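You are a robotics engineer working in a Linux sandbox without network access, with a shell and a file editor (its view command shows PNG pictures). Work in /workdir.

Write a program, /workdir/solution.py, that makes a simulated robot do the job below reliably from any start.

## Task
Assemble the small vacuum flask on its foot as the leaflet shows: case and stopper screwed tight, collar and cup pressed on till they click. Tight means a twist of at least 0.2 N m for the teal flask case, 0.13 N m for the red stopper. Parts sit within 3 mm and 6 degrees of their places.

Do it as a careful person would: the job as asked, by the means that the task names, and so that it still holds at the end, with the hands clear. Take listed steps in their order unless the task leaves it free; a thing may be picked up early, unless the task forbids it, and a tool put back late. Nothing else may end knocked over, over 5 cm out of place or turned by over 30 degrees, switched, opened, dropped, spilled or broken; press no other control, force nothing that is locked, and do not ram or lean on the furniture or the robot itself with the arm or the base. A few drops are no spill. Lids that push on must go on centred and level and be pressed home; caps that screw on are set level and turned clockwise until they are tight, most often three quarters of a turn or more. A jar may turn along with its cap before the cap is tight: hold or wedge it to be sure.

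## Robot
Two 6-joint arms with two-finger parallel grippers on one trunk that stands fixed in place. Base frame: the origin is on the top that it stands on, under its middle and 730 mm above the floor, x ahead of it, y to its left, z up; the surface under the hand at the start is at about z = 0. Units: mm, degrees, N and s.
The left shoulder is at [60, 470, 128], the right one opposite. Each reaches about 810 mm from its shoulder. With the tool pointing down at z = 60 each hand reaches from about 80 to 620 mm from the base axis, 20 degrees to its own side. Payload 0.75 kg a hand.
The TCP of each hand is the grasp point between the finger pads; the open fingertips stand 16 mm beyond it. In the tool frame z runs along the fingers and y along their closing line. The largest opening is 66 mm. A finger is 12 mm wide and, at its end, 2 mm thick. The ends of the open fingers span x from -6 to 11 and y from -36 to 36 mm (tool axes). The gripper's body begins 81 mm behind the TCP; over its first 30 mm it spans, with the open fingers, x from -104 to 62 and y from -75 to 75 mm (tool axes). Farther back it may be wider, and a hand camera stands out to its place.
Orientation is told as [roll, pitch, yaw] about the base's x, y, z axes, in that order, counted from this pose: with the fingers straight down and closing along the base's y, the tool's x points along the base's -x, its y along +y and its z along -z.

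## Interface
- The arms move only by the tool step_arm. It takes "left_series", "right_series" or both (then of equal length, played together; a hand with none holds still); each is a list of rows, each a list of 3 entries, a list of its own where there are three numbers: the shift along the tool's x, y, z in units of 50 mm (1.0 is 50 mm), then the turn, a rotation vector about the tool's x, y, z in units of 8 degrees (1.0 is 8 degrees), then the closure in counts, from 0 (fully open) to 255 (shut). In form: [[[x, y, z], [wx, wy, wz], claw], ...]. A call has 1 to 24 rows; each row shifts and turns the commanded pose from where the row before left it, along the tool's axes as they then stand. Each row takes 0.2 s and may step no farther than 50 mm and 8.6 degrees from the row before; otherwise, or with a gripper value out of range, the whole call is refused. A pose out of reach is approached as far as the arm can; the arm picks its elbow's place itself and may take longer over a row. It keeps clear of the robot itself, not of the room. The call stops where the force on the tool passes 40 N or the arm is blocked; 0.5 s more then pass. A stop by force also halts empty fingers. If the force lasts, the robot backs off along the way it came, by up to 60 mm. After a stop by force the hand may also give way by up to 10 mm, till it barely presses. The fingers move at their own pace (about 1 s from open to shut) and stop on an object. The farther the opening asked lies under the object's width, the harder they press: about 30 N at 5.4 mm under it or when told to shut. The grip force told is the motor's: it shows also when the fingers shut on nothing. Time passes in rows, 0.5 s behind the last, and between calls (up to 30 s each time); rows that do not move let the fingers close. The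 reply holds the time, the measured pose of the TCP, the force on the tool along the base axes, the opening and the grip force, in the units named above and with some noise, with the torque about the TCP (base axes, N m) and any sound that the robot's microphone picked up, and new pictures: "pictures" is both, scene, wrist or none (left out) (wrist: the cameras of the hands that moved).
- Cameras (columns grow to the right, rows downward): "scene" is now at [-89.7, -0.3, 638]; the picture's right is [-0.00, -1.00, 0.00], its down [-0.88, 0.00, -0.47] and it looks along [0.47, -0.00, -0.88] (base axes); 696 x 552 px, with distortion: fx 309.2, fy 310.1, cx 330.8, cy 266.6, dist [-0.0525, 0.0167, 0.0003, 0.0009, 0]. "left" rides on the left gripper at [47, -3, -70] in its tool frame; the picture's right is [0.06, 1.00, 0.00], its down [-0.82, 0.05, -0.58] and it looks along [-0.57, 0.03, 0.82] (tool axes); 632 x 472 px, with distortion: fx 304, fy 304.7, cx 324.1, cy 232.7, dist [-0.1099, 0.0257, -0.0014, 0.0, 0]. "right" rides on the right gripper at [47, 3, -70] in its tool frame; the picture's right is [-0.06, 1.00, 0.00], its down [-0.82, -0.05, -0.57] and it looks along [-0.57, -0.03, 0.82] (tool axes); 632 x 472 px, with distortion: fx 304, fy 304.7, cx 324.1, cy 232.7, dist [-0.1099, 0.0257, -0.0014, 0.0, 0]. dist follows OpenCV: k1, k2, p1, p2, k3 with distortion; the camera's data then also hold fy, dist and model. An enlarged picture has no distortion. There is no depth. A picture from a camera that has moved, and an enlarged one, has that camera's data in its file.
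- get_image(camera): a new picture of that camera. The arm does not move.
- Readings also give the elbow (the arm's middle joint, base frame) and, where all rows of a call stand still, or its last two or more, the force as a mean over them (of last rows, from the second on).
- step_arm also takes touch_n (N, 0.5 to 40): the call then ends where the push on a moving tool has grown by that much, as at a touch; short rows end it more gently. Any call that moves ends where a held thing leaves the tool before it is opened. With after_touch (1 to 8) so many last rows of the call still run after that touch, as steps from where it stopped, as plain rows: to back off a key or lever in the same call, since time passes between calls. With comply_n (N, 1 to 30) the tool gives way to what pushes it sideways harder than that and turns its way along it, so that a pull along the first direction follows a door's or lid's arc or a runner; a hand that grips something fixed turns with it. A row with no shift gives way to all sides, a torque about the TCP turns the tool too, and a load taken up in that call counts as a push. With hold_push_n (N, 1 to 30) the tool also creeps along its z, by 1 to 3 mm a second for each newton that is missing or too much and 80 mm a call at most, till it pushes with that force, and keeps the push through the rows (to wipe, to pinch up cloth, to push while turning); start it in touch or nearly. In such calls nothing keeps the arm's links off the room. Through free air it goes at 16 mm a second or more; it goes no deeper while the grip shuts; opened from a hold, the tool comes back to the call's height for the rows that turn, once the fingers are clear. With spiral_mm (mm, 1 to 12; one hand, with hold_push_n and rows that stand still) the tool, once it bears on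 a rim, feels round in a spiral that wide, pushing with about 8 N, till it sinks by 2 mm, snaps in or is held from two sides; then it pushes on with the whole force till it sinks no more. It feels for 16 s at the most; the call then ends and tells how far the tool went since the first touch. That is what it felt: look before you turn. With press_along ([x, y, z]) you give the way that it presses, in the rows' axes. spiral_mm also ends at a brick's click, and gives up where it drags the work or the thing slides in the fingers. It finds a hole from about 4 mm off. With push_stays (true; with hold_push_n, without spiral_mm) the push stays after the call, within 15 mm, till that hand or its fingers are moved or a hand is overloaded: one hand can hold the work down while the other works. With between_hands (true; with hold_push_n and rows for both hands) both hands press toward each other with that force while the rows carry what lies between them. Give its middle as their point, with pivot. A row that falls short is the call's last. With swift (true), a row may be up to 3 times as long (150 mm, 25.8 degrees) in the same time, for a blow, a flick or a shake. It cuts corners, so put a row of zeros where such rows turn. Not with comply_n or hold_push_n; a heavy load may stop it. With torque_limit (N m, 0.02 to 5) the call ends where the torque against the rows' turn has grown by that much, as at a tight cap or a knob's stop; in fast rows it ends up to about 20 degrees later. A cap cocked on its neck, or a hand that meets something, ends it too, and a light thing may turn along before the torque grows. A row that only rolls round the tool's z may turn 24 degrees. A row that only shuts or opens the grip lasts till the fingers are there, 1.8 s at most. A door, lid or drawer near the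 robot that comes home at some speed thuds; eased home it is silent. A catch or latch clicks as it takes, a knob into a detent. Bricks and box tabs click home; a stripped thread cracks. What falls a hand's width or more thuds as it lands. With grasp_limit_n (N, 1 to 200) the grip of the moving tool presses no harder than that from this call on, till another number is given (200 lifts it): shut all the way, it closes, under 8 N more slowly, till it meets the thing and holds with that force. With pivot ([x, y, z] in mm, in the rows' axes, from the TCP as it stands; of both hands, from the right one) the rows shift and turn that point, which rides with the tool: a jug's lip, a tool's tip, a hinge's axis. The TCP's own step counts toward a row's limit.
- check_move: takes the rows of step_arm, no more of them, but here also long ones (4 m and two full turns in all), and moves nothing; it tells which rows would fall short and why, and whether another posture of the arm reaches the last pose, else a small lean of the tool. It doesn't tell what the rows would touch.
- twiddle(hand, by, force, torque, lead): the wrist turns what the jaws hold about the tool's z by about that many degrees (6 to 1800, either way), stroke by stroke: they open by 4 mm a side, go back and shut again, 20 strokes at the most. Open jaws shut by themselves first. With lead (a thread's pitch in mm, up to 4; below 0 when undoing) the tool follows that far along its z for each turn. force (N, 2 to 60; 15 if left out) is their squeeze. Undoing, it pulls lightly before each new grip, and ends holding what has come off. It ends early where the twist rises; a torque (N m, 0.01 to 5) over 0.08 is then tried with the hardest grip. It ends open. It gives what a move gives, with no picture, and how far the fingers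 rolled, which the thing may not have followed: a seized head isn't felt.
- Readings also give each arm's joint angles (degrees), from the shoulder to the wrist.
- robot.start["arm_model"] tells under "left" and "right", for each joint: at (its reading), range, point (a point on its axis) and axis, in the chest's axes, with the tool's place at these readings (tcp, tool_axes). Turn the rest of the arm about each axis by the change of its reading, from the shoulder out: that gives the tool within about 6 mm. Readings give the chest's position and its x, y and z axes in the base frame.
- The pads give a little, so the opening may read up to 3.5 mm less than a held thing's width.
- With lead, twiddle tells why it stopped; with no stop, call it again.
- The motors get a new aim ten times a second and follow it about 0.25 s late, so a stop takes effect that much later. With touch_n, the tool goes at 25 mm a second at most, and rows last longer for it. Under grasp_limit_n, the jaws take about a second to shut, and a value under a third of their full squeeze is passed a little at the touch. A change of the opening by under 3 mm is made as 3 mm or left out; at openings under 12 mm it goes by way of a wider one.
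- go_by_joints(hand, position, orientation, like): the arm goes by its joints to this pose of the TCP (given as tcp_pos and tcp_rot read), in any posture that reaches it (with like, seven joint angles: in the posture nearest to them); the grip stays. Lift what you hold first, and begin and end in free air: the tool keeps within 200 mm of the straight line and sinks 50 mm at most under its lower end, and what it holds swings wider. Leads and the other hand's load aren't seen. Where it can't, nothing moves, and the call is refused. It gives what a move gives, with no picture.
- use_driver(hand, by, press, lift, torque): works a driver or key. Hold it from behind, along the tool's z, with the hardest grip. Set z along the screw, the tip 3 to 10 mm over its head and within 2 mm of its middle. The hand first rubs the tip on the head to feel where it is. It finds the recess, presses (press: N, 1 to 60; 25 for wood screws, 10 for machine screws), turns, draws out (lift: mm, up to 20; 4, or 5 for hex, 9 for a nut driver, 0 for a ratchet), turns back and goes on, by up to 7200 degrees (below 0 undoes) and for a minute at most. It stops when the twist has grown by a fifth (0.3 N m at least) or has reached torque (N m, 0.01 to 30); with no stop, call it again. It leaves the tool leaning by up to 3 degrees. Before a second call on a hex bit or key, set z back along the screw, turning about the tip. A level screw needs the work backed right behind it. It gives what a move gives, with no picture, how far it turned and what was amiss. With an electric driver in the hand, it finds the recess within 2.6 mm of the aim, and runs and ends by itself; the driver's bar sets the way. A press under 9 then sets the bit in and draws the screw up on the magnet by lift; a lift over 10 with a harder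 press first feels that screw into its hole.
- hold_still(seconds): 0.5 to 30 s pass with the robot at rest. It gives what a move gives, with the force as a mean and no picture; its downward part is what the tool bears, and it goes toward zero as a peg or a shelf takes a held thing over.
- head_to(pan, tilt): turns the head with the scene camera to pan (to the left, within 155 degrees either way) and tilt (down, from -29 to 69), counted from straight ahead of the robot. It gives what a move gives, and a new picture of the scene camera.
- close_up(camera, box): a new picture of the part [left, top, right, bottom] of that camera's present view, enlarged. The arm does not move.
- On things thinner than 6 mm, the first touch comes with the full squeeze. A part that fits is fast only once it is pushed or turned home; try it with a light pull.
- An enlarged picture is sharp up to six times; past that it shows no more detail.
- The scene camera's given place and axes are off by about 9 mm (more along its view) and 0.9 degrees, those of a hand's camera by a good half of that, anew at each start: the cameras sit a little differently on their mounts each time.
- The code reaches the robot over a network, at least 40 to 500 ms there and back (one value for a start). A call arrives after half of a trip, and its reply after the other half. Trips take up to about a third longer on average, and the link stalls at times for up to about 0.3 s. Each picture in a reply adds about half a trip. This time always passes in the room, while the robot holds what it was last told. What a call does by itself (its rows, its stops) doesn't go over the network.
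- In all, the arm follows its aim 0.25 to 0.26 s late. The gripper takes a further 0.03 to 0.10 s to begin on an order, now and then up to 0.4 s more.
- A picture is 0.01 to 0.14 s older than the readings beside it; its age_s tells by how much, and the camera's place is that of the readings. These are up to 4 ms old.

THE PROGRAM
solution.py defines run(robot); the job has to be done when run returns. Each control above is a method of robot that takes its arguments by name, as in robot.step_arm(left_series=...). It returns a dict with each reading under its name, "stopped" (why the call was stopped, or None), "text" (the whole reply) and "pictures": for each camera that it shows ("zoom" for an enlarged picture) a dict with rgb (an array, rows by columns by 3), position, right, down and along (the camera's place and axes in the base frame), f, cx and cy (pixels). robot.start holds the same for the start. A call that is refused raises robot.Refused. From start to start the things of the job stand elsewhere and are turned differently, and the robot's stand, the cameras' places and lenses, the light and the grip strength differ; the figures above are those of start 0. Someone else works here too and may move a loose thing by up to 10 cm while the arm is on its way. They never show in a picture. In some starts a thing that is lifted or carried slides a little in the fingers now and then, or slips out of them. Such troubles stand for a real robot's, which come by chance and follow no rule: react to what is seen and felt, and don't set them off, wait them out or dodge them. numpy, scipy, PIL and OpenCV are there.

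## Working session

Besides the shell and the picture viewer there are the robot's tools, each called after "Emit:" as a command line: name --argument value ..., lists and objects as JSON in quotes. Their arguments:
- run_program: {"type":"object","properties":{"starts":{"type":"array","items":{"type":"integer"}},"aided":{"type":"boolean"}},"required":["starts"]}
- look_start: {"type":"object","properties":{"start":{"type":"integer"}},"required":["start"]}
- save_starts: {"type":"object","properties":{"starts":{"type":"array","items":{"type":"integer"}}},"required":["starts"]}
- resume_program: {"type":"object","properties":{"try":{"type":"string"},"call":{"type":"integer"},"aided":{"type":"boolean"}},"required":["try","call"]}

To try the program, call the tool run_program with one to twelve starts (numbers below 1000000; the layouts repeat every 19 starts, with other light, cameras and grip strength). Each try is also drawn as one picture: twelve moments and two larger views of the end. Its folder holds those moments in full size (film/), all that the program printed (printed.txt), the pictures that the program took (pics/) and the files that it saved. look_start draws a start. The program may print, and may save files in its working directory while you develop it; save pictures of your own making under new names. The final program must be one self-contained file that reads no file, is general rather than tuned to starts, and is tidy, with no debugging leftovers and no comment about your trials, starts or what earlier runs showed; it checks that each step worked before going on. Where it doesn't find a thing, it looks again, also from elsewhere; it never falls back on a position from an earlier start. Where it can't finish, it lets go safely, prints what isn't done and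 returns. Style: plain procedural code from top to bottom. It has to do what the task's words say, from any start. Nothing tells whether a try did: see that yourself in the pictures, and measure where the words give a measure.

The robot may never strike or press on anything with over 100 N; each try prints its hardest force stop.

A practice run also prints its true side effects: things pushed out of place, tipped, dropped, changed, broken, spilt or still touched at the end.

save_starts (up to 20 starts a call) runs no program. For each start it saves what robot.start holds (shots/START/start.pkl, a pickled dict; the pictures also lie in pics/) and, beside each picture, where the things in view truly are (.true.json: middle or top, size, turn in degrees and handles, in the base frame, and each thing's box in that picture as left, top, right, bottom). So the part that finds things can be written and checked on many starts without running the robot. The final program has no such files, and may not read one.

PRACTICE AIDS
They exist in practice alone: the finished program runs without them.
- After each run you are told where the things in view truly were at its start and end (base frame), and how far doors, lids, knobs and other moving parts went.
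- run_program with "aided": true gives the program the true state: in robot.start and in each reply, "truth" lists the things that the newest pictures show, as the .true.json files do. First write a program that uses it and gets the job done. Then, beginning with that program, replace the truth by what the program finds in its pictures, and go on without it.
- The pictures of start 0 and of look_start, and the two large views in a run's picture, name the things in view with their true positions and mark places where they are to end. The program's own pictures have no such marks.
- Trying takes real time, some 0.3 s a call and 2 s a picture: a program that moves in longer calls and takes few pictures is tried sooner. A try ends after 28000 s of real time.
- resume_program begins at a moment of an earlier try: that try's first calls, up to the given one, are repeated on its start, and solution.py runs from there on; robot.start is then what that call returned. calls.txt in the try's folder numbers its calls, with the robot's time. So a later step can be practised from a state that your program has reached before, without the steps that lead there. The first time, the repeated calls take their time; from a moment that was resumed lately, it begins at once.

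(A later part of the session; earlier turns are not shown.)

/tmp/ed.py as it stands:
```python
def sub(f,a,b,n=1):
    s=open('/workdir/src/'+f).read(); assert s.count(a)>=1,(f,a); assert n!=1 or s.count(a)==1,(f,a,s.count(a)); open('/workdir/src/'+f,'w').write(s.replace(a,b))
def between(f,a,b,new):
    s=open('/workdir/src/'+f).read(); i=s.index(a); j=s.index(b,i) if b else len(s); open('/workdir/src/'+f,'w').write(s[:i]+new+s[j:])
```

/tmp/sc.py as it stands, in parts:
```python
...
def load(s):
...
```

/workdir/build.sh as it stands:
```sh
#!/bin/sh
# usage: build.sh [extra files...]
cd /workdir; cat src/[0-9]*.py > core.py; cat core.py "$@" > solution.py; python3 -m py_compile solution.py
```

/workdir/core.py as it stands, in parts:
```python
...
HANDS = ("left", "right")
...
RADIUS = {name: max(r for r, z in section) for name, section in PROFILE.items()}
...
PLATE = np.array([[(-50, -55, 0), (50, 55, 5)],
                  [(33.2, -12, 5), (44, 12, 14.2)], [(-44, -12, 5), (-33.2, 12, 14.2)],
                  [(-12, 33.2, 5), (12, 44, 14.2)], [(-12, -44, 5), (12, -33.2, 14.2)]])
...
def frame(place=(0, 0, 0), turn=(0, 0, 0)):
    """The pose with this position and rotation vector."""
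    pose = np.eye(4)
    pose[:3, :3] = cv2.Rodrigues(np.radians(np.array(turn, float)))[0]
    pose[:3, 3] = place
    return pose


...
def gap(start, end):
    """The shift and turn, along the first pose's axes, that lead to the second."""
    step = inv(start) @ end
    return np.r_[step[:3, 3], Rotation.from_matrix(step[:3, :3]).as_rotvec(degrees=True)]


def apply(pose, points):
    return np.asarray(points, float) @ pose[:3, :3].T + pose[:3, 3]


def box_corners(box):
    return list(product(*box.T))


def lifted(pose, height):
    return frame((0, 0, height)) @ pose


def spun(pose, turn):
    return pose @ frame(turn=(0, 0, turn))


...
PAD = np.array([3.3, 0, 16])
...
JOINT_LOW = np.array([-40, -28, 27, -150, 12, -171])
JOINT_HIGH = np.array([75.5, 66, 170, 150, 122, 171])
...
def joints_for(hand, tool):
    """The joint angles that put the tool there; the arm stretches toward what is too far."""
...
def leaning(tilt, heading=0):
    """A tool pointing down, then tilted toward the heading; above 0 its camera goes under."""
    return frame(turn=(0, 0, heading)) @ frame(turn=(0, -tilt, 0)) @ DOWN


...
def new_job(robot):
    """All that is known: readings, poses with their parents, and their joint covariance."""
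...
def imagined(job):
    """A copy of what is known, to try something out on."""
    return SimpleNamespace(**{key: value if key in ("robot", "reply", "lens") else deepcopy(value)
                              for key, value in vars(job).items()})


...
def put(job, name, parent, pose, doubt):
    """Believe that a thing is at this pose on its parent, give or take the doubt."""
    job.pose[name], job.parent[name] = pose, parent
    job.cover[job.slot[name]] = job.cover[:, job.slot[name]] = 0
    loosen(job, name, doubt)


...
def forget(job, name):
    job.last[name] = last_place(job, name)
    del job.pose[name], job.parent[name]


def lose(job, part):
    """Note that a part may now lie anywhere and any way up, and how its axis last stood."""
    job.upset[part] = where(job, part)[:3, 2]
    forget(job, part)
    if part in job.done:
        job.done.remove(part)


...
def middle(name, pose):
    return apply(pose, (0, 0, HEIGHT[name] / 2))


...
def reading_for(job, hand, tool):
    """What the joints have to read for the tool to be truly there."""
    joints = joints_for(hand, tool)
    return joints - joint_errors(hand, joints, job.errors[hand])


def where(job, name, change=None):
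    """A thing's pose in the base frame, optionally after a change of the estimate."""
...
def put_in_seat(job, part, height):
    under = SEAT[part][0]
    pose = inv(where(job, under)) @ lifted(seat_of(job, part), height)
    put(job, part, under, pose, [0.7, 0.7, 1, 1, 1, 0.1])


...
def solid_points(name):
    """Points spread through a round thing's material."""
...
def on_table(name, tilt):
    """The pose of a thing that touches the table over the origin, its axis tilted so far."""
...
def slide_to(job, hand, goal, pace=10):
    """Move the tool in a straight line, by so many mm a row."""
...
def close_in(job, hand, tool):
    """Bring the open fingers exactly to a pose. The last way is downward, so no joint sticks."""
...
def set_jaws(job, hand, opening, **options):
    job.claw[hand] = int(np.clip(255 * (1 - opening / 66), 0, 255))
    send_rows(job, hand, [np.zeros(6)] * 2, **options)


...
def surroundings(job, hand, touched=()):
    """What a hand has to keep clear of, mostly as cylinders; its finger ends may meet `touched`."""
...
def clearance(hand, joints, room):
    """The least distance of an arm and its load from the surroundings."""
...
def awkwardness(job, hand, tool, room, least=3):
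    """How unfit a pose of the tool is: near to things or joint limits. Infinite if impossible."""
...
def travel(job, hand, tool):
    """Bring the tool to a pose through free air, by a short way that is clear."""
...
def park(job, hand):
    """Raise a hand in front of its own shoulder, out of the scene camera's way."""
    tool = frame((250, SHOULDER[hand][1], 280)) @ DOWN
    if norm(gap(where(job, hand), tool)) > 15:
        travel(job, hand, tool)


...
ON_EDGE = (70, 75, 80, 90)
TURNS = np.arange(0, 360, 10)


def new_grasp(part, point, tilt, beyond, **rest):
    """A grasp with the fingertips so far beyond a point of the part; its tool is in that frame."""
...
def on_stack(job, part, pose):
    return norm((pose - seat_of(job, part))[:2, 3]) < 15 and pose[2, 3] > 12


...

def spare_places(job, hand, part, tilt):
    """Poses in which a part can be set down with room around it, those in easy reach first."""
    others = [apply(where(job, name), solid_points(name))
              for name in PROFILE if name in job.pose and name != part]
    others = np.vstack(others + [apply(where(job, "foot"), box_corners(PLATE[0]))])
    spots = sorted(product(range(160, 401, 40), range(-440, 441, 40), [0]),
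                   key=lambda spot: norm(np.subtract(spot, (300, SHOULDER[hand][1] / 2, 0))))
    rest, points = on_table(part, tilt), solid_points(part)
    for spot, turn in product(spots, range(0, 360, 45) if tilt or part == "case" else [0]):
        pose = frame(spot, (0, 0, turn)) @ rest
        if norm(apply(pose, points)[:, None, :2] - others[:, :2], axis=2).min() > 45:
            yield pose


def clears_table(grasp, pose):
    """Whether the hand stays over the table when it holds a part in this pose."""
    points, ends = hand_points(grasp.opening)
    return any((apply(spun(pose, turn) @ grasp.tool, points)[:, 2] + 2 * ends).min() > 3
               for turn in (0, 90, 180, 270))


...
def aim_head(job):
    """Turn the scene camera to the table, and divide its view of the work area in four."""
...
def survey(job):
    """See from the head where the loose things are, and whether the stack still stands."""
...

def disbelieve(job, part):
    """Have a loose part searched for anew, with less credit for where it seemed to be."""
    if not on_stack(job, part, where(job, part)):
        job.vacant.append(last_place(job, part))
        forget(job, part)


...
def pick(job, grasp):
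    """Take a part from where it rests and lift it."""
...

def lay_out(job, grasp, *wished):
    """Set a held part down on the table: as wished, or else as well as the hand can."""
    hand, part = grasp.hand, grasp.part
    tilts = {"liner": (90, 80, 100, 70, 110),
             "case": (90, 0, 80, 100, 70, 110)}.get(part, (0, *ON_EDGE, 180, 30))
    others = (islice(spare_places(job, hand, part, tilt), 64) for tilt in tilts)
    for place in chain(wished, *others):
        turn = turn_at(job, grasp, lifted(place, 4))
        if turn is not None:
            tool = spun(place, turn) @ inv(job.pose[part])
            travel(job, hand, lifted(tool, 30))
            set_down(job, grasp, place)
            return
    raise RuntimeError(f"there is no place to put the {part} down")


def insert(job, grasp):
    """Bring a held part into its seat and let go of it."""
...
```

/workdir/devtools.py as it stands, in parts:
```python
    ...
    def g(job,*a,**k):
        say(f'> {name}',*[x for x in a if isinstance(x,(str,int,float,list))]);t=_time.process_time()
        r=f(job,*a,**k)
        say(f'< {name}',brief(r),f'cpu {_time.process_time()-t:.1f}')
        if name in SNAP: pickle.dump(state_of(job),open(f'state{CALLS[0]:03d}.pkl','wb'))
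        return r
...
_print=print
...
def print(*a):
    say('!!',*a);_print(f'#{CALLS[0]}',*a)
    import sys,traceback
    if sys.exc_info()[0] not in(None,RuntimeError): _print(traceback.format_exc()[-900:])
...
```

```bash
cd /workdir && python3 - <<'E'
exec(open('/tmp/ed.py').read())
between('60_plan.py','def spare_places(','def clears_table(','''def other_things(job, part):
    """Points spread through all the things but this part."""
    return np.vstack([apply(where(job, name), solid_points(name))
                      for name in PROFILE if name in job.pose and name != part])


def apart(points, others):
    """How far two sets of points are from each other, seen from above."""
    return norm(points[:, None, :2] - others[:, :2], axis=2).min()


def way_to_sweep(job, part):
    """A hand, a pose beside a part and a shift that pushes it toward the open, if any."""
    pose, others = where(job, part), other_things(job, part)
    centre, points = middle(part, pose), apply(pose, solid_points(part))
    best = np.inf, None
    for hand, heading in product(HANDS, np.radians(range(0, 360, 15))):
        way = np.array([np.cos(heading), np.sin(heading), 0])
        spare = [apart(points + length * way, others) for length in (0, 20, 40, 60)]
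        if on_stack(job, part, pose) or min(spare) < min(spare[0] - 2, 35):
            continue
        clear, touching = surroundings(job, hand), surroundings(job, hand, [part])
        clear.opening = touching.opening = 12
        place = frame(centre * [1, 1, 0.8] - (RADIUS[part] + 16) * way)
        for tilt, side, turn in product((0, 20, 35, 50), range(0, 360, 30), range(0, 360, 45)):
            tool = place @ spun(leaning(tilt, side), turn) @ frame(-PAD)
            cost = norm(centre + 60 * way - EASY[hand]) / 100 - min(spare[-1], 50) / 15
            cost += 2 * abs(tool[:3, 1] @ way) + tilt / 50
            for shift in ((0, 0, 0), (0, 0, 40), 40 * way, 75 * way, 75 * way + (0, 0, 40)):
                if cost < best[0]:
                    room = touching if np.dot(shift, way) else clear
                    cost += awkwardness(job, hand, frame(shift) @ tool, room) / 3
            if cost < best[0]:
                best = cost, (hand, tool, 75 * way)
    return best[1]


def spare_places(job, hand, part, tilt):
    """Poses in which a part can be set down with room around it, those in easy reach first."""
    others = np.r_[other_things(job, part), apply(where(job, "foot"), box_corners(PLATE[0]))]
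    spots = sorted(product(range(160, 401, 40), range(-440, 441, 40), [0]),
                   key=lambda spot: norm(spot - EASY[hand]))
    rest, points = on_table(part, tilt), solid_points(part)
    for spot, turn in product(spots, range(0, 360, 45) if tilt or part == "case" else [0]):
        pose = frame(spot, (0, 0, turn)) @ rest
        if apart(apply(pose, points), others) > 45:
            yield pose


''')
sub('60_plan.py','''TURNS = np.arange(0, 360, 10)
''','''TURNS = np.arange(0, 360, 10)
# Where on the table each hand works most easily.
EASY = {"left": np.array([300, 235, 0]), "right": np.array([300, -235, 0])}
''')
sub('80_steps.py','''def lay_out(job, grasp, *wished):''','''def sweep(job, part):
    """Push a part that can't be taken where it lies along the table, to be found anew."""
    way = way_to_sweep(job, part)
    if way is None:
        disbelieve(job, part)
        raise RuntimeError(f"the {part} can't be brought to its seat from how it lies")
    hand, tool, shift = way
    set_jaws(job, hand, 12)
    travel(job, hand, lifted(tool, 40))
    close_in(job, hand, tool)
    slide_to(job, hand, frame(shift) @ where(job, hand), 5)
    slide_to(job, hand, lifted(where(job, hand), 40))
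    lose(job, part)


def lay_out(job, grasp, *wished):''')
sub('80_steps.py','''                disbelieve(job, part)
                raise RuntimeError(f"the {part} can't be brought to its seat from how it lies")
            pick(job, grasp)
''','''                sweep(job, part)
                return
            pick(job, grasp)
''')
E
./build.sh; awk 'length>100' src/*.py; cat > /tmp/near2.py <<'E'
import sys,glob,pickle,time
sys.path.insert(0,'/workdir')
from core import *
from multiprocessing import Pool
np.set_printoptions(precision=1,suppress=True)
st=pickle.load(open('runs/070_start117/state357.pkl','rb'))
job=SimpleNamespace(**st,robot=None,reply=None);foot=where(job,'foot')[:3,3]
for n in('stopper','cup','collar'): forget(job,n)
def one(a):
    part,tilt,x,y=a;j=imagined(job)
    put(j,part,None,frame(foot*[1,1,0]+[x,y,0],(0,0,170))@on_table(part,tilt),np.zeros(6))
    t=time.time();w=way_to_sweep(j,part);t=time.time()-t
    if not w: return a,None,round(t,1)
    return a,w[0],w[2].round(),'z',w[1][:3,2].round(1),'y',w[1][:3,1].round(1),round(t,1)
with Pool(2) as p:
    for r in p.map(one,[('collar',57.7,-61,9),('collar',0,-61,9),('collar',0,-70,-15),('collar',0,62,0),('stopper',63.4,-60,0),('stopper',0,0,66),('cup',90,-80,0),('cup',0,-80,0),('cup',0,0,88),('collar',0,-215,-30),('seal',0,-70,0),('collar',0,180,0)]): print(*r)
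E
time python3 /tmp/near2.py
```

```text
multiprocessing.pool.RemoteTraceback: 
"""
Traceback (most recent call last):
  File "/tmp/near2.py", line 12, in one
    t=time.time();w=way_to_sweep(j,part);t=time.time()-t
                    ~~~~~~~~~~~~^^^^^^^^
  File "/workdir/core.py", line 1513, in way_to_sweep
    if on_stack(job, part, pose) or min(spare) < min(spare[0] - 2, 35):
       ~~~~~~~~^^^^^^^^^^^^^^^^^
  File "/workdir/core.py", line 1380, in on_stack
    return norm((pose - seat_of(job, part))[:2, 3]) < 15 and pose[2, 3] > 12
                        ~~~~~~~^^^^^^^^^^^
  File "/workdir/core.py", line 402, in seat_of
    x, y, _ = apply(where(job, under), (0, 0, HEIGHT[under]))
                    ~~~~~^^^^^^^^^^^^
  File "/workdir/core.py", line 380, in where
    return where(job, job.parent[name], change) @ nudged(job.pose[name], own)
                      ~~~~~~~~~~^^^^^^
KeyError: 'collar'
"""

The above exception was the direct cause of the following exception:

Traceback (most recent call last):
  File "/tmp/near2.py", line 16, in <module>
    for r in p.map(one,[('collar',57.7,-61,9),('collar',0,-61,9),('collar',0,-70,-15),('collar',0,62,0),('stopper',63.4,-60,0),('stopper',0,0,66),('cup',90,-80,0),('cup',0,-80,0),('cup',0,0,88),('collar',0,-215,-30),('seal',0,-70,0),('collar',0,180,0)]): print(*r)
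             ~~~~~^^^^^^^^^^^^^^^^^^^^^^^^^^^^^^^^^^^^^^^^^^^^^^^^^^^^^^^^^^^^^^^^^^^^^^^^^^^^^^^^^^^^^^^^^^^^^^^^^^^^^^^^^^^^^^^^^^^^^^^^^^^^^^^^^^^^^^^^^^^^^^^^^^^^^^^^^^^^^^^^^^^^^^^^^^^^^^^^^^^^^^^^^^^^^^^^^^^^^^^^^^^^^^^^^^^^^^^^^^^^^^^^^^^^^^^^^^^
KeyError: 'collar'

real	0m28.383s
user	0m43.301s
sys	0m0.830s
```

```bash
cd /workdir && python3 - <<'E'
exec(open('/tmp/ed.py').read())
sub('60_plan.py','''        if on_stack(job, part, pose) or min(spare) < min(spare[0] - 2, 35):''','''        if min(spare) < min(spare[0] - 2, 35):''')
sub('80_steps.py','''    way = way_to_sweep(job, part)
''','''    way = None if on_stack(job, part, where(job, part)) else way_to_sweep(job, part)
''')
E
./build.sh; sed -i "s/    put(j,part,None/    if part in('stopper','cup'): put_in_seat(j,'collar',0)\n    put(j,part,None/" /tmp/near2.py; time python3 /tmp/near2.py 2>&1 | cut -c1-200
```

```text
('collar', 57.7, -61, 9) None 7.7
('collar', 0, -61, 9) None 7.0
('collar', 0, -70, -15) None 6.7
('collar', 0, 62, 0) left [ -0. -75.   0.] z [-0.7 -0.4 -0.6] y [-0.6 -0.3  0.8] 7.1
('stopper', 63.4, -60, 0) None 7.9
('stopper', 0, 0, 66) None 4.4
('cup', 90, -80, 0) None 6.3
('cup', 0, -80, 0) None 7.5
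('cup', 0, 0, 88) None 3.4
('collar', 0, -215, -30) right [ -0. -75.   0.] z [-0.6  0.  -0.8] y [-0.8  0.   0.6] 5.1
('seal', 0, -70, 0) None 7.2
('collar', 0, 180, 0) left [-19.  72.   0.] z [ 0.3 -0.2 -0.9] y [0.9 0.3 0.2] 3.9
real	0m40.114s
user	1m13.238s
sys	0m1.131s
```

```bash
cd /workdir && cat > /tmp/near3.py <<'E'
import sys,glob,pickle,time
sys.path.insert(0,'/workdir')
from core import *
np.set_printoptions(precision=1,suppress=True,linewidth=160)
st=pickle.load(open('runs/070_start117/state357.pkl','rb'))
job=SimpleNamespace(**st,robot=None,reply=None);foot=where(job,'foot')[:3,3]
for n in('stopper','cup','collar'): forget(job,n)
part='collar';put(job,part,None,frame(foot*[1,1,0]+[-61,9,0],(0,0,170))@on_table(part,57.7),np.zeros(6))
pose,others=where(job,part),other_things(job,part);centre,points=middle(part,pose),apply(pose,solid_points(part))
print(list(job.pose))
for h in range(0,360,15):
    way=np.array([np.cos(np.radians(h)),np.sin(np.radians(h)),0])
    spare=[apart(points+l*way,others) for l in(0,20,40,60)]
    if min(spare)<min(spare[0]-2,35): continue
    for hand in HANDS:
        clear,touching=surroundings(job,hand),surroundings(job,hand,[part]);clear.opening=touching.opening=12
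        place=frame(centre*[1,1,.8]-(RADIUS[part]+16)*way);best=(-99,)
        for tilt,side,turn in product((0,20,35,50),range(0,360,30),range(0,360,45)):
            tool=place@spun(leaning(tilt,side),turn)@frame(-PAD);c=[]
            for shift in((0,0,0),(0,0,40),40*way,75*way,75*way+(0,0,40)):
                t=frame(shift)@tool;r=reading_for(job,hand,t)
                if (r<JOINT_LOW).any() or (r>JOINT_HIGH).any(): break
                c.append(clearance(hand,joints_for(hand,t),touching if np.dot(shift,way) else clear))
                if c[-1]<best[0]: break
            if len(c)==5 and min(c)>best[0]: best=min(c),tilt,side,turn,np.array(c)
        print(h,hand,np.round(spare),*best[1:])
E
time python3 /tmp/near3.py 2>&1 | cut -c1-200
```

```text
['left camera', 'right camera', 'scene camera', 'case', 'foot', 'stand', 'liner', 'seal', 'cushion', 'ring', 'collar']
60 left [14. 13. 16. 20.] 50 270 135 [-16.8 -22.8  -5.2   3.2   4.9]
60 right [14. 13. 16. 20.] 35 60 270 [  6.3  20.3 -12.8 -27.8 -24.2]
75 left [14. 18. 26. 35.] 50 270 90 [-19.  -24.1  -7.5   3.8   7.1]
75 right [14. 18. 26. 35.] 50 60 180 [ -1.9  16.6  -1.9  -9.8 -11.4]
90 left [14. 23. 33. 47.] 20 330 90 [-20.7 -10.6 -18.5 -15.6   7.8]
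90 right [14. 23. 33. 47.] 50 60 135 [  3.2   8.9   2.1 -14.   -5.1]
105 left [14. 27. 41. 57.] 20 0 315 [-21.8 -15.1 -20.3 -16.7   2.5]
105 right [14. 27. 41. 57.] 35 60 180 [ -3.7   1.8 -14.9 -24.7  -7.7]
120 left [14. 31. 47. 65.] 20 330 315 [-25.3 -21.1 -16.1  -1.4  18.2]
120 right [14. 31. 47. 65.] 50 90 225 [ -1.4  -2.6 -20.1 -23.5 -25. ]
135 left [14. 32. 52. 71.] 20 60 45 [-27.1 -24.  -28.1 -28.  -19.3]
135 right [14. 32. 52. 71.] 50 90 225 [ -9.   -8.4 -20.2 -15.  -24.1]
150 left [14. 33. 53. 73.] 50 270 315 [-23.1 -31.2 -12.1   1.4  18. ]
150 right [14. 33. 53. 73.] 50 90 225 [-18.1 -14.3 -20.4 -15.  -15.8]
165 left [14. 34. 54. 74.] 50 270 315 [-15.9 -25.5 -12.   -2.7  10.2]
165 right [14. 34. 54. 74.] 50 90 0 [-19.7 -25.9 -16.9 -16.3  -6.4]
180 left [14. 34. 54. 74.] 50 270 180 [-18.9 -18.9  -4.3  -1.9  13.4]
180 right [14. 34. 54. 74.] 50 90 45 [-19.9 -31.2 -23.6 -21.8  -2.6]
195 left [14. 34. 53. 73.] 50 270 180 [-10.1 -10.8  -4.2  -1.9   4.6]
195 right [14. 34. 53. 73.] 50 150 135 [-35.  -36.1 -36.3 -36.  -36.4]
210 left [14. 32. 51. 70.] 50 270 180 [-3.3 -8.  -4.  -4.3 -4.4]
210 right [14. 32. 51. 70.] 50 120 90 [-36.1 -36.1 -36.3 -36.1 -17.2]
225 left [14. 30. 46. 63.] 50 270 135 [ -1.1  -1.3  -4.8 -12.  -12.1]
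225 right [14. 30. 46. 63.] 35 60 45 [-33.1 -28.6 -23.   -2.    4.7]
240 left [14. 26. 39. 53.] 50 270 270 [  3.8   0.6 -10.9 -17.5  -6.5]
240 right [14. 26. 39. 53.] 35 60 90 [-32.6 -17.8 -14.6   1.2  16. ]
255 left [14. 22. 31. 42.] 20 330 270 [-18.5   0.9 -18.6 -18.5  -9.3]
255 right [14. 22. 31. 42.] 50 60 180 [-15.3 -12.5  -1.9  -1.9  12.8]
270 left [14. 17. 22. 30.] 20 330 90 [-12.1  11.2 -18.5 -22.4  -9.1]
270 right [14. 17. 22. 30.] 35 60 225 [-24.7 -17.6 -16.3  -0.4   5. ]
real	0m11.753s
user	0m11.786s
sys	0m0.128s
```

```bash
cd /workdir && cat > /tmp/near3.py <<'E'
import sys,glob,pickle,time
sys.path.insert(0,'/workdir')
from core import *
from multiprocessing import Pool
np.set_printoptions(precision=1,suppress=True,linewidth=160)
st=pickle.load(open('runs/070_start117/state357.pkl','rb'))
job0=SimpleNamespace(**st,robot=None,reply=None);foot=where(job0,'foot')[:3,3]
for n in('stopper','cup','collar'): forget(job0,n)
def one(a):
  part,tl,x,y=a;job=imagined(job0);out=[str(a)]
  if part in('stopper','cup'): put_in_seat(job,'collar',0)
  put(job,part,None,frame(foot*[1,1,0]+[x,y,0],(0,0,170))@on_table(part,tl),np.zeros(6))
  pose,others=where(job,part),other_things(job,part);centre,points=middle(part,pose),apply(pose,solid_points(part));R=[]
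  for h in range(0,360,15):
    way=np.array([np.cos(np.radians(h)),np.sin(np.radians(h)),0])
    spare=[apart(points+l*way,others) for l in(0,20,40)]
    if min(spare)<min(spare[0]-2,35): continue
    for hand in HANDS:
        clear,touching=surroundings(job,hand),surroundings(job,hand,[part]);clear.opening=touching.opening=4
        place=frame(centre*[1,1,.8]-(RADIUS[part]+12)*way);best=(-9,)
        for tilt,side,turn in product((20,35,50,60,70),range(0,360,15),range(0,360,30)):
            tool=place@spun(leaning(tilt,side),turn)@frame(-PAD);c=[]
            for t,room in((tool,clear),(frame(55*way)@tool,touching),(frame(28*way)@tool,touching),(tool@frame((0,0,-40)),clear)):
                r=joints_for(hand,t)
                if (r<JOINT_LOW).any() or (r>JOINT_HIGH).any(): break
                c.append(clearance(hand,r,room))
                if c[-1]<best[0]: break
            if len(c)==4 and min(c)>best[0]: best=min(c),tilt,side,turn,np.array(c)
        if len(best)>1: R.append((round(best[0],1),h,hand,round(spare[-1]),*best[1:]))
  return out+[' '.join(map(str,r)) for r in sorted(R,key=lambda r:-r[0])[:4]]
with Pool(2) as p:
    for r in p.map(one,[('collar',57.7,-61,9),('collar',0,-70,-15),('stopper',63.4,-60,0),('stopper',0,0,66),('cup',0,-80,0),('cup',0,0,88)]): print(*r,sep='\n   ')
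E
time python3 /tmp/near3.py 2>&1 | cut -c1-200
```

```text
('collar', 57.7, -61, 9)
   -1.1 225 left 46 60 270 90 [-1.1 -1.1 -1.1 13.3]
   -1.1 240 left 39 60 270 90 [-1.1 -1.1 -1.1 18.9]
   -3.3 255 left 31 60 270 90 [-1.1 -3.3 -1.1 18.9]
   -3.4 210 left 51 60 270 90 [-3.4 -1.1 -1.1 12.2]
('collar', 0, -70, -15)
   0.2 135 right 47 50 90 270 [ 0.2  0.3  3.6 26. ]
   -1.0 150 right 53 50 90 120 [-1.  -0.6  3.9 21.6]
   -1.9 105 right 31 60 90 0 [-1.9 -1.9 -1.9 18.1]
   -1.9 120 right 40 60 90 0 [-1.9 -1.9 -1.9 18.1]
('stopper', 63.4, -60, 0)
   -4.8 135 right 46 60 90 90 [-4.8 -4.8 -2.7 17.3]
   -4.8 150 right 51 60 90 270 [-4.8 -2.8 -2.7 12.6]
   -4.9 90 right 28 50 60 120 [ 6.8 -4.9  7.5 30.1]
   -4.9 210 left 51 60 270 90 [-4.9 -2.7 -2.7 10.6]
('stopper', 0, 0, 66)
   7.2 0 left 22 50 315 120 [ 7.2  7.2  7.2 31.5]
   1.6 195 left 23 50 285 60 [1.6 5.2 4.9 5.6]
   1.3 165 left 39 35 240 180 [1.3 5.9 4.  9.2]
   0.6 180 left 32 35 270 60 [0.9 3.7 0.6 6.9]
('cup', 0, -80, 0)
   6.7 135 right 53 60 90 90 [ 6.7  6.7  6.7 24.2]
   4.9 120 right 47 60 90 90 [ 6.7  4.9  6.7 26.7]
   4.6 150 right 57 60 90 270 [ 4.6  6.7  6.7 16.2]
   4.5 210 left 60 60 270 90 [ 4.5  6.7  6.7 16.9]
('cup', 0, 0, 88)
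   3.7 150 left 43 35 210 150 [ 4.3  4.8  3.7 14.1]
   2.3 135 left 36 35 225 270 [ 2.3  3.9  2.6 10.8]
   0.8 165 left 47 35 240 330 [0.8 8.  1.1 9.8]
   -2.5 120 left 26 50 210 180 [-1.5 -2.5 -2.5 -1. ]
real	0m44.826s
user	1m24.207s
sys	0m0.303s
```

```bash
cd /workdir && python3 - <<'E'
import pickle,glob,re
d=pickle.load(open(sorted(glob.glob('shots/*/start.pkl'))[0],'rb'))
for h in('left','right'):
    m=d['arm_model'][h]
    for j in (m['joints'] if isinstance(m,dict) and 'joints' in m else m): print(h,j if not isinstance(j,dict) else (j.get('at'),j.get('range'),j.get('axis')))
print([l for l in d['text'].split('\n') if 'allow' in l])
E
grep -rh "elbow" runs/0[0-3]*/printed.txt runs/0[0-3]*/dev.txt 2>/dev/null | grep -v "left_elbow\|right_elbow" | sed -E 's/.*(short|stopped)/\1/' | cut -c1-260 | sed -E 's/[0-9]+/N/g' | sort | uniq -c | sort -rn | head -5; grep -rn "JOINT_HIGH *=" /tmp/src_* lib0.py dev/*.py 2>/dev/null | cut -c1-140 | head
```

```text
left at
left range
left point
left axis
left slides
left tcp
left tool_axes
right at
right range
right point
right axis
right slides
right tcp
right tool_axes
[]
/tmp/src_028/10_geometry.py:108:JOINT_HIGH = np.array([75.5, 66, 170, 150, 122, 171])
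/tmp/src_031/10_geometry.py:131:JOINT_HIGH = np.array([75.5, 66, 170, 150, 122, 171])
/tmp/src_037/10_geometry.py:141:JOINT_HIGH = np.array([75.5, 66, 170, 150, 122, 171])
/tmp/src_050/10_geometry.py:142:JOINT_HIGH = np.array([75.5, 66, 170, 150, 122, 171])
/tmp/src_055/10_geometry.py:148:JOINT_HIGH = np.array([75.5, 66, 170, 150, 122, 171])
/tmp/src_057/10_geometry.py:148:JOINT_HIGH = np.array([75.5, 66, 170, 150, 122, 171])
/tmp/src_060/10_geometry.py:148:JOINT_HIGH = np.array([75.5, 66, 170, 150, 122, 171])
/tmp/src_069/10_geometry.py:149:JOINT_HIGH = np.array([75.5, 66, 170, 150, 122, 171])
/tmp/src_074/10_geometry.py:149:JOINT_HIGH = np.array([75.5, 66, 170, 150, 122, 171])
```

```bash
cd /workdir && python3 - <<'E'
import pickle,glob,re
d=pickle.load(open(sorted(glob.glob('shots/*/start.pkl'))[0],'rb'))
for h in('left','right'): print(h,d['arm_model'][h]['range'])
E
grep -rhE "itself|trunk|short" runs/0[0-2]*/printed.txt runs/0[0-2]*/dev.txt 2>/dev/null | sed -E 's/[0-9.]+/N/g; s/^.*(row N)/\1/' | cut -c1-200 | sort | uniq -c | sort -rn | head -5; grep -n "check_move" dev/*.py *.py | head -5
cat > dev/t7.py <<'E'
def run(robot):
    job=new_job(robot);aim_head(job);survey(job)
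    for h in HANDS: park(job,h)
    h='left';s=1
    for x,y,z,tilt,side in((260,40,120,35,0),(239,39,100,35,0),(239,39,100,50,0),(200,0,100,40,0),(180,-20,100,40,0),(130,30,100,0,0),(239,39,100,50,20)):
        tool=frame((x,y,z))@leaning(tilt,side)@frame(-PAD)
        for turn in (0,180):
            t=spun(tool,turn);g=gap(where(job,h),t);J=joints_for(h,t)
            r=robot.check_move(left_series=[[(g[:3]/50).tolist(),(g[3:]/8).tolist(),0]])
            _print((x,y,z,tilt,side,turn),J.round(),round(clearance(h,J,surroundings(job,h))),r['text'][:170].replace('\n',' '))
E
./build.sh devtools.py dev/t7.py
```

```text
left [[-175.0, 175.0], [-104.0, 70.0], [0.0, 0.0], [2.0, 178.0], [-175.0, 175.0], [-105.0, 126.0], [-175.0, 175.0]]
right [[-175.0, 175.0], [-104.0, 70.0], [0.0, 0.0], [2.0, 178.0], [-175.0, 175.0], [-105.0, 126.0], [-175.0, 175.0]]
     17 row N: the arm would meet the robot's body; short by N mm and N degrees; no clear posture reaches the last pose from here)
      6 row N: the arm would meet the robot's body; short by N mm and N degrees; no clear posture reaches the last pose f
      3 row N: the arm would meet the robot's body; short by N mm and N degrees; no clear posture reaches the last pose from here; it does with the tool turned by [N, N, N] degrees about the base axes)
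      2 row N: the arm would meet the robot's body; short by N mm and N degrees; no clear posture reaches the last pose from here; it does with the tool turned by [-N, N, N] degrees about the base axes)
      2 row N: joint N at its end (N is at the shoulder); short by N mm and N degrees; no clear posture reaches the last pose from here)', 'truth': [{'name': 'black liner cushion', 'centre': [N, N, N], 'size'
```

Emit:
run_program --starts '[117]' --aided true

```text
start 117: the program ran to its end; ended at 18 s after 23 calls; force stops 0; side effects: none; picture: runs/076_start117/film.png
truly, at the start (base frame, mm): black liner cushion middle [441.0, 0.0, 10.0], turned 153.0 degrees; silvered glass liner middle [157.0, 26.0, 24.0], turned 130.0 degrees; orange shoulder ring middle [323.0, 281.0, 7.0], turned -17.0 degrees; white mouth seal middle [294.0, 174.0, 6.0], turned -106.0 degrees; teal flask case middle [326.0, -214.0, 24.0], turned -159.0 degrees; cream pouring collar middle [200.0, 219.0, 11.0], turned 97.0 degrees; red stopper middle [448.0, -101.0, 15.0], turned -56.0 degrees; cream cup middle [174.0, -213.0, 29.0], turned 31.0 degrees; flask foot middle [300.0, 30.0, 16.0], turned -90.0 degrees; flask leaflet middle [595.0, -4.0, 133.0], turned -90.0 degrees
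truly, at the end (base frame, mm): black liner cushion middle [441.0, 0.0, 10.0], turned 153.0 degrees; silvered glass liner middle [157.0, 26.0, 24.0], turned 130.0 degrees; orange shoulder ring middle [323.0, 281.0, 7.0], turned -17.0 degrees; white mouth seal middle [294.0, 174.0, 6.0], turned -106.0 degrees; teal flask case middle [326.0, -214.0, 24.0], turned -159.0 degrees; cream pouring collar middle [200.0, 219.0, 11.0], turned 97.0 degrees; red stopper middle [448.0, -101.0, 15.0], turned -56.0 degrees; cream cup middle [174.0, -213.0, 29.0], turned 31.0 degrees; burnt flower die middle [270.0, 640.0, 16.0], turned -90.0 degrees; silver foil guide middle [310.0, 820.0, 40.0], turned -90.0 degrees; new flower die middle [310.0, 820.0, 32.0], turned -90.0 degrees; black die frame middle [310.0, 820.0, 29.0], turned -90.0 degrees
s
(239, 39, 100, 35, 0, 180) [ 82.  20.  92. -38.  68. -83.] 58 left hand would fall short: row 1 (row 1: the arm would meet the robot's body; short by 137.0 mm and 53.0 degrees; no clear posture reaches the last pose from here; it do
(239, 39, 100, 50, 0, 0) [ 88.  22.  96. -54.  71. 111.] 52 left hand would fall short: row 1 (row 1: the arm would meet the robot's body; short by 164.0 mm and 18.0 degrees; no clear posture reaches the last pose from here)
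(239, 39, 100, 50, 0, 180) [ 88.  22.  96. -54.  71. -69.] 42 left hand would fall short: row 1 (row 1: the arm would meet the robot's body; short by 194.0 mm and 76.0 degrees; no clear posture reaches the last pose from here)
(200, 0, 100, 40, 0, 0) [ 90.  27.  83. -42.  75. 103.] 55 left hand would fall short: row 1 (row 1: the arm would meet the robot's body; short by 193.0 mm and 16.0 degrees; no clear posture reaches the last pose from here)
(200, 0, 100, 40, 0, 180) [ 90.  27.  83. -42.  75. -77.] 27 left hand would fall short: row 1 (row 1: the arm would meet the robot's body; short by 221.0 mm and 80.0 degrees; no clear posture reaches the last pose from here)
(180, -20, 100, 40, 0, 0) [ 92.  31.  77. -41.  78. 103.] 43 left hand would fall short: row 1 (row 1: the arm would meet the robot's body; short by 227.0 mm and 18.0 degrees; no clear posture reaches the last pose from here)
(180, -20, 100, 40, 0, 180) [ 92.  31.  77. -41.  78. -77.] 8 left hand would fall short: row 1 (row 1: the arm would meet the robot's body; short by 249.0 mm and 86.0 degrees; no clear posture reaches the last pose from here)
(130, 30, 100, 0, 0, 0) [81. 19. 85. -0. 75. 81.] 53 left hand would fall short: row 1 (row 1: the arm would meet the robot's body; short by 76.0 mm and 0.0 degrees; no clear posture reaches the last pose from here; it does
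(130, 30, 100, 0, 0, 180) [ 81.  19.  85.  -0.  75. -99.] 47 left hand would fall short: row 1 (row 1: the arm would meet the robot's body; short by 82.0 mm and 31.0 degrees; no clear posture reaches the last pose from here; it doe
(239, 39, 100, 50, 20, 0) [ 87.  32.  80. -47.  88. 117.] 51 left hand would fall short: row 1 (row 1: the arm would meet the robot's body; short by 171.0 mm and 20.0 degrees; no clear posture reaches the last pose from here)
(239, 39, 100, 50, 20, 180) [ 87.  32.  80. -47.  88. -63.] 41 left hand would fall short: row 1 (row 1: the arm would meet the robot's body; short by 161.0 mm and 56.0 degrees; no clear posture reaches the last pose from here)
```

```bash
cd /workdir && cp -r src /tmp/src_sweep && rm -rf src && cp -r /tmp/src_074 src && ./build.sh && md5sum solution.py /tmp/solution_075.py && wc solution.py && ls runs | tail -15
```

```text
3b17293bb2b9a2f0e59bdcf22d6c076b  solution.py
3b17293bb2b9a2f0e59bdcf22d6c076b  /tmp/solution_075.py
 2173 12841 97025 solution.py
074_start126
074_start127
075_start128
075_start129
075_start130
075_start131
075_start132
075_start133
075_start134
075_start135
075_start136
075_start137
075_start138
075_start139
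076_start117
```

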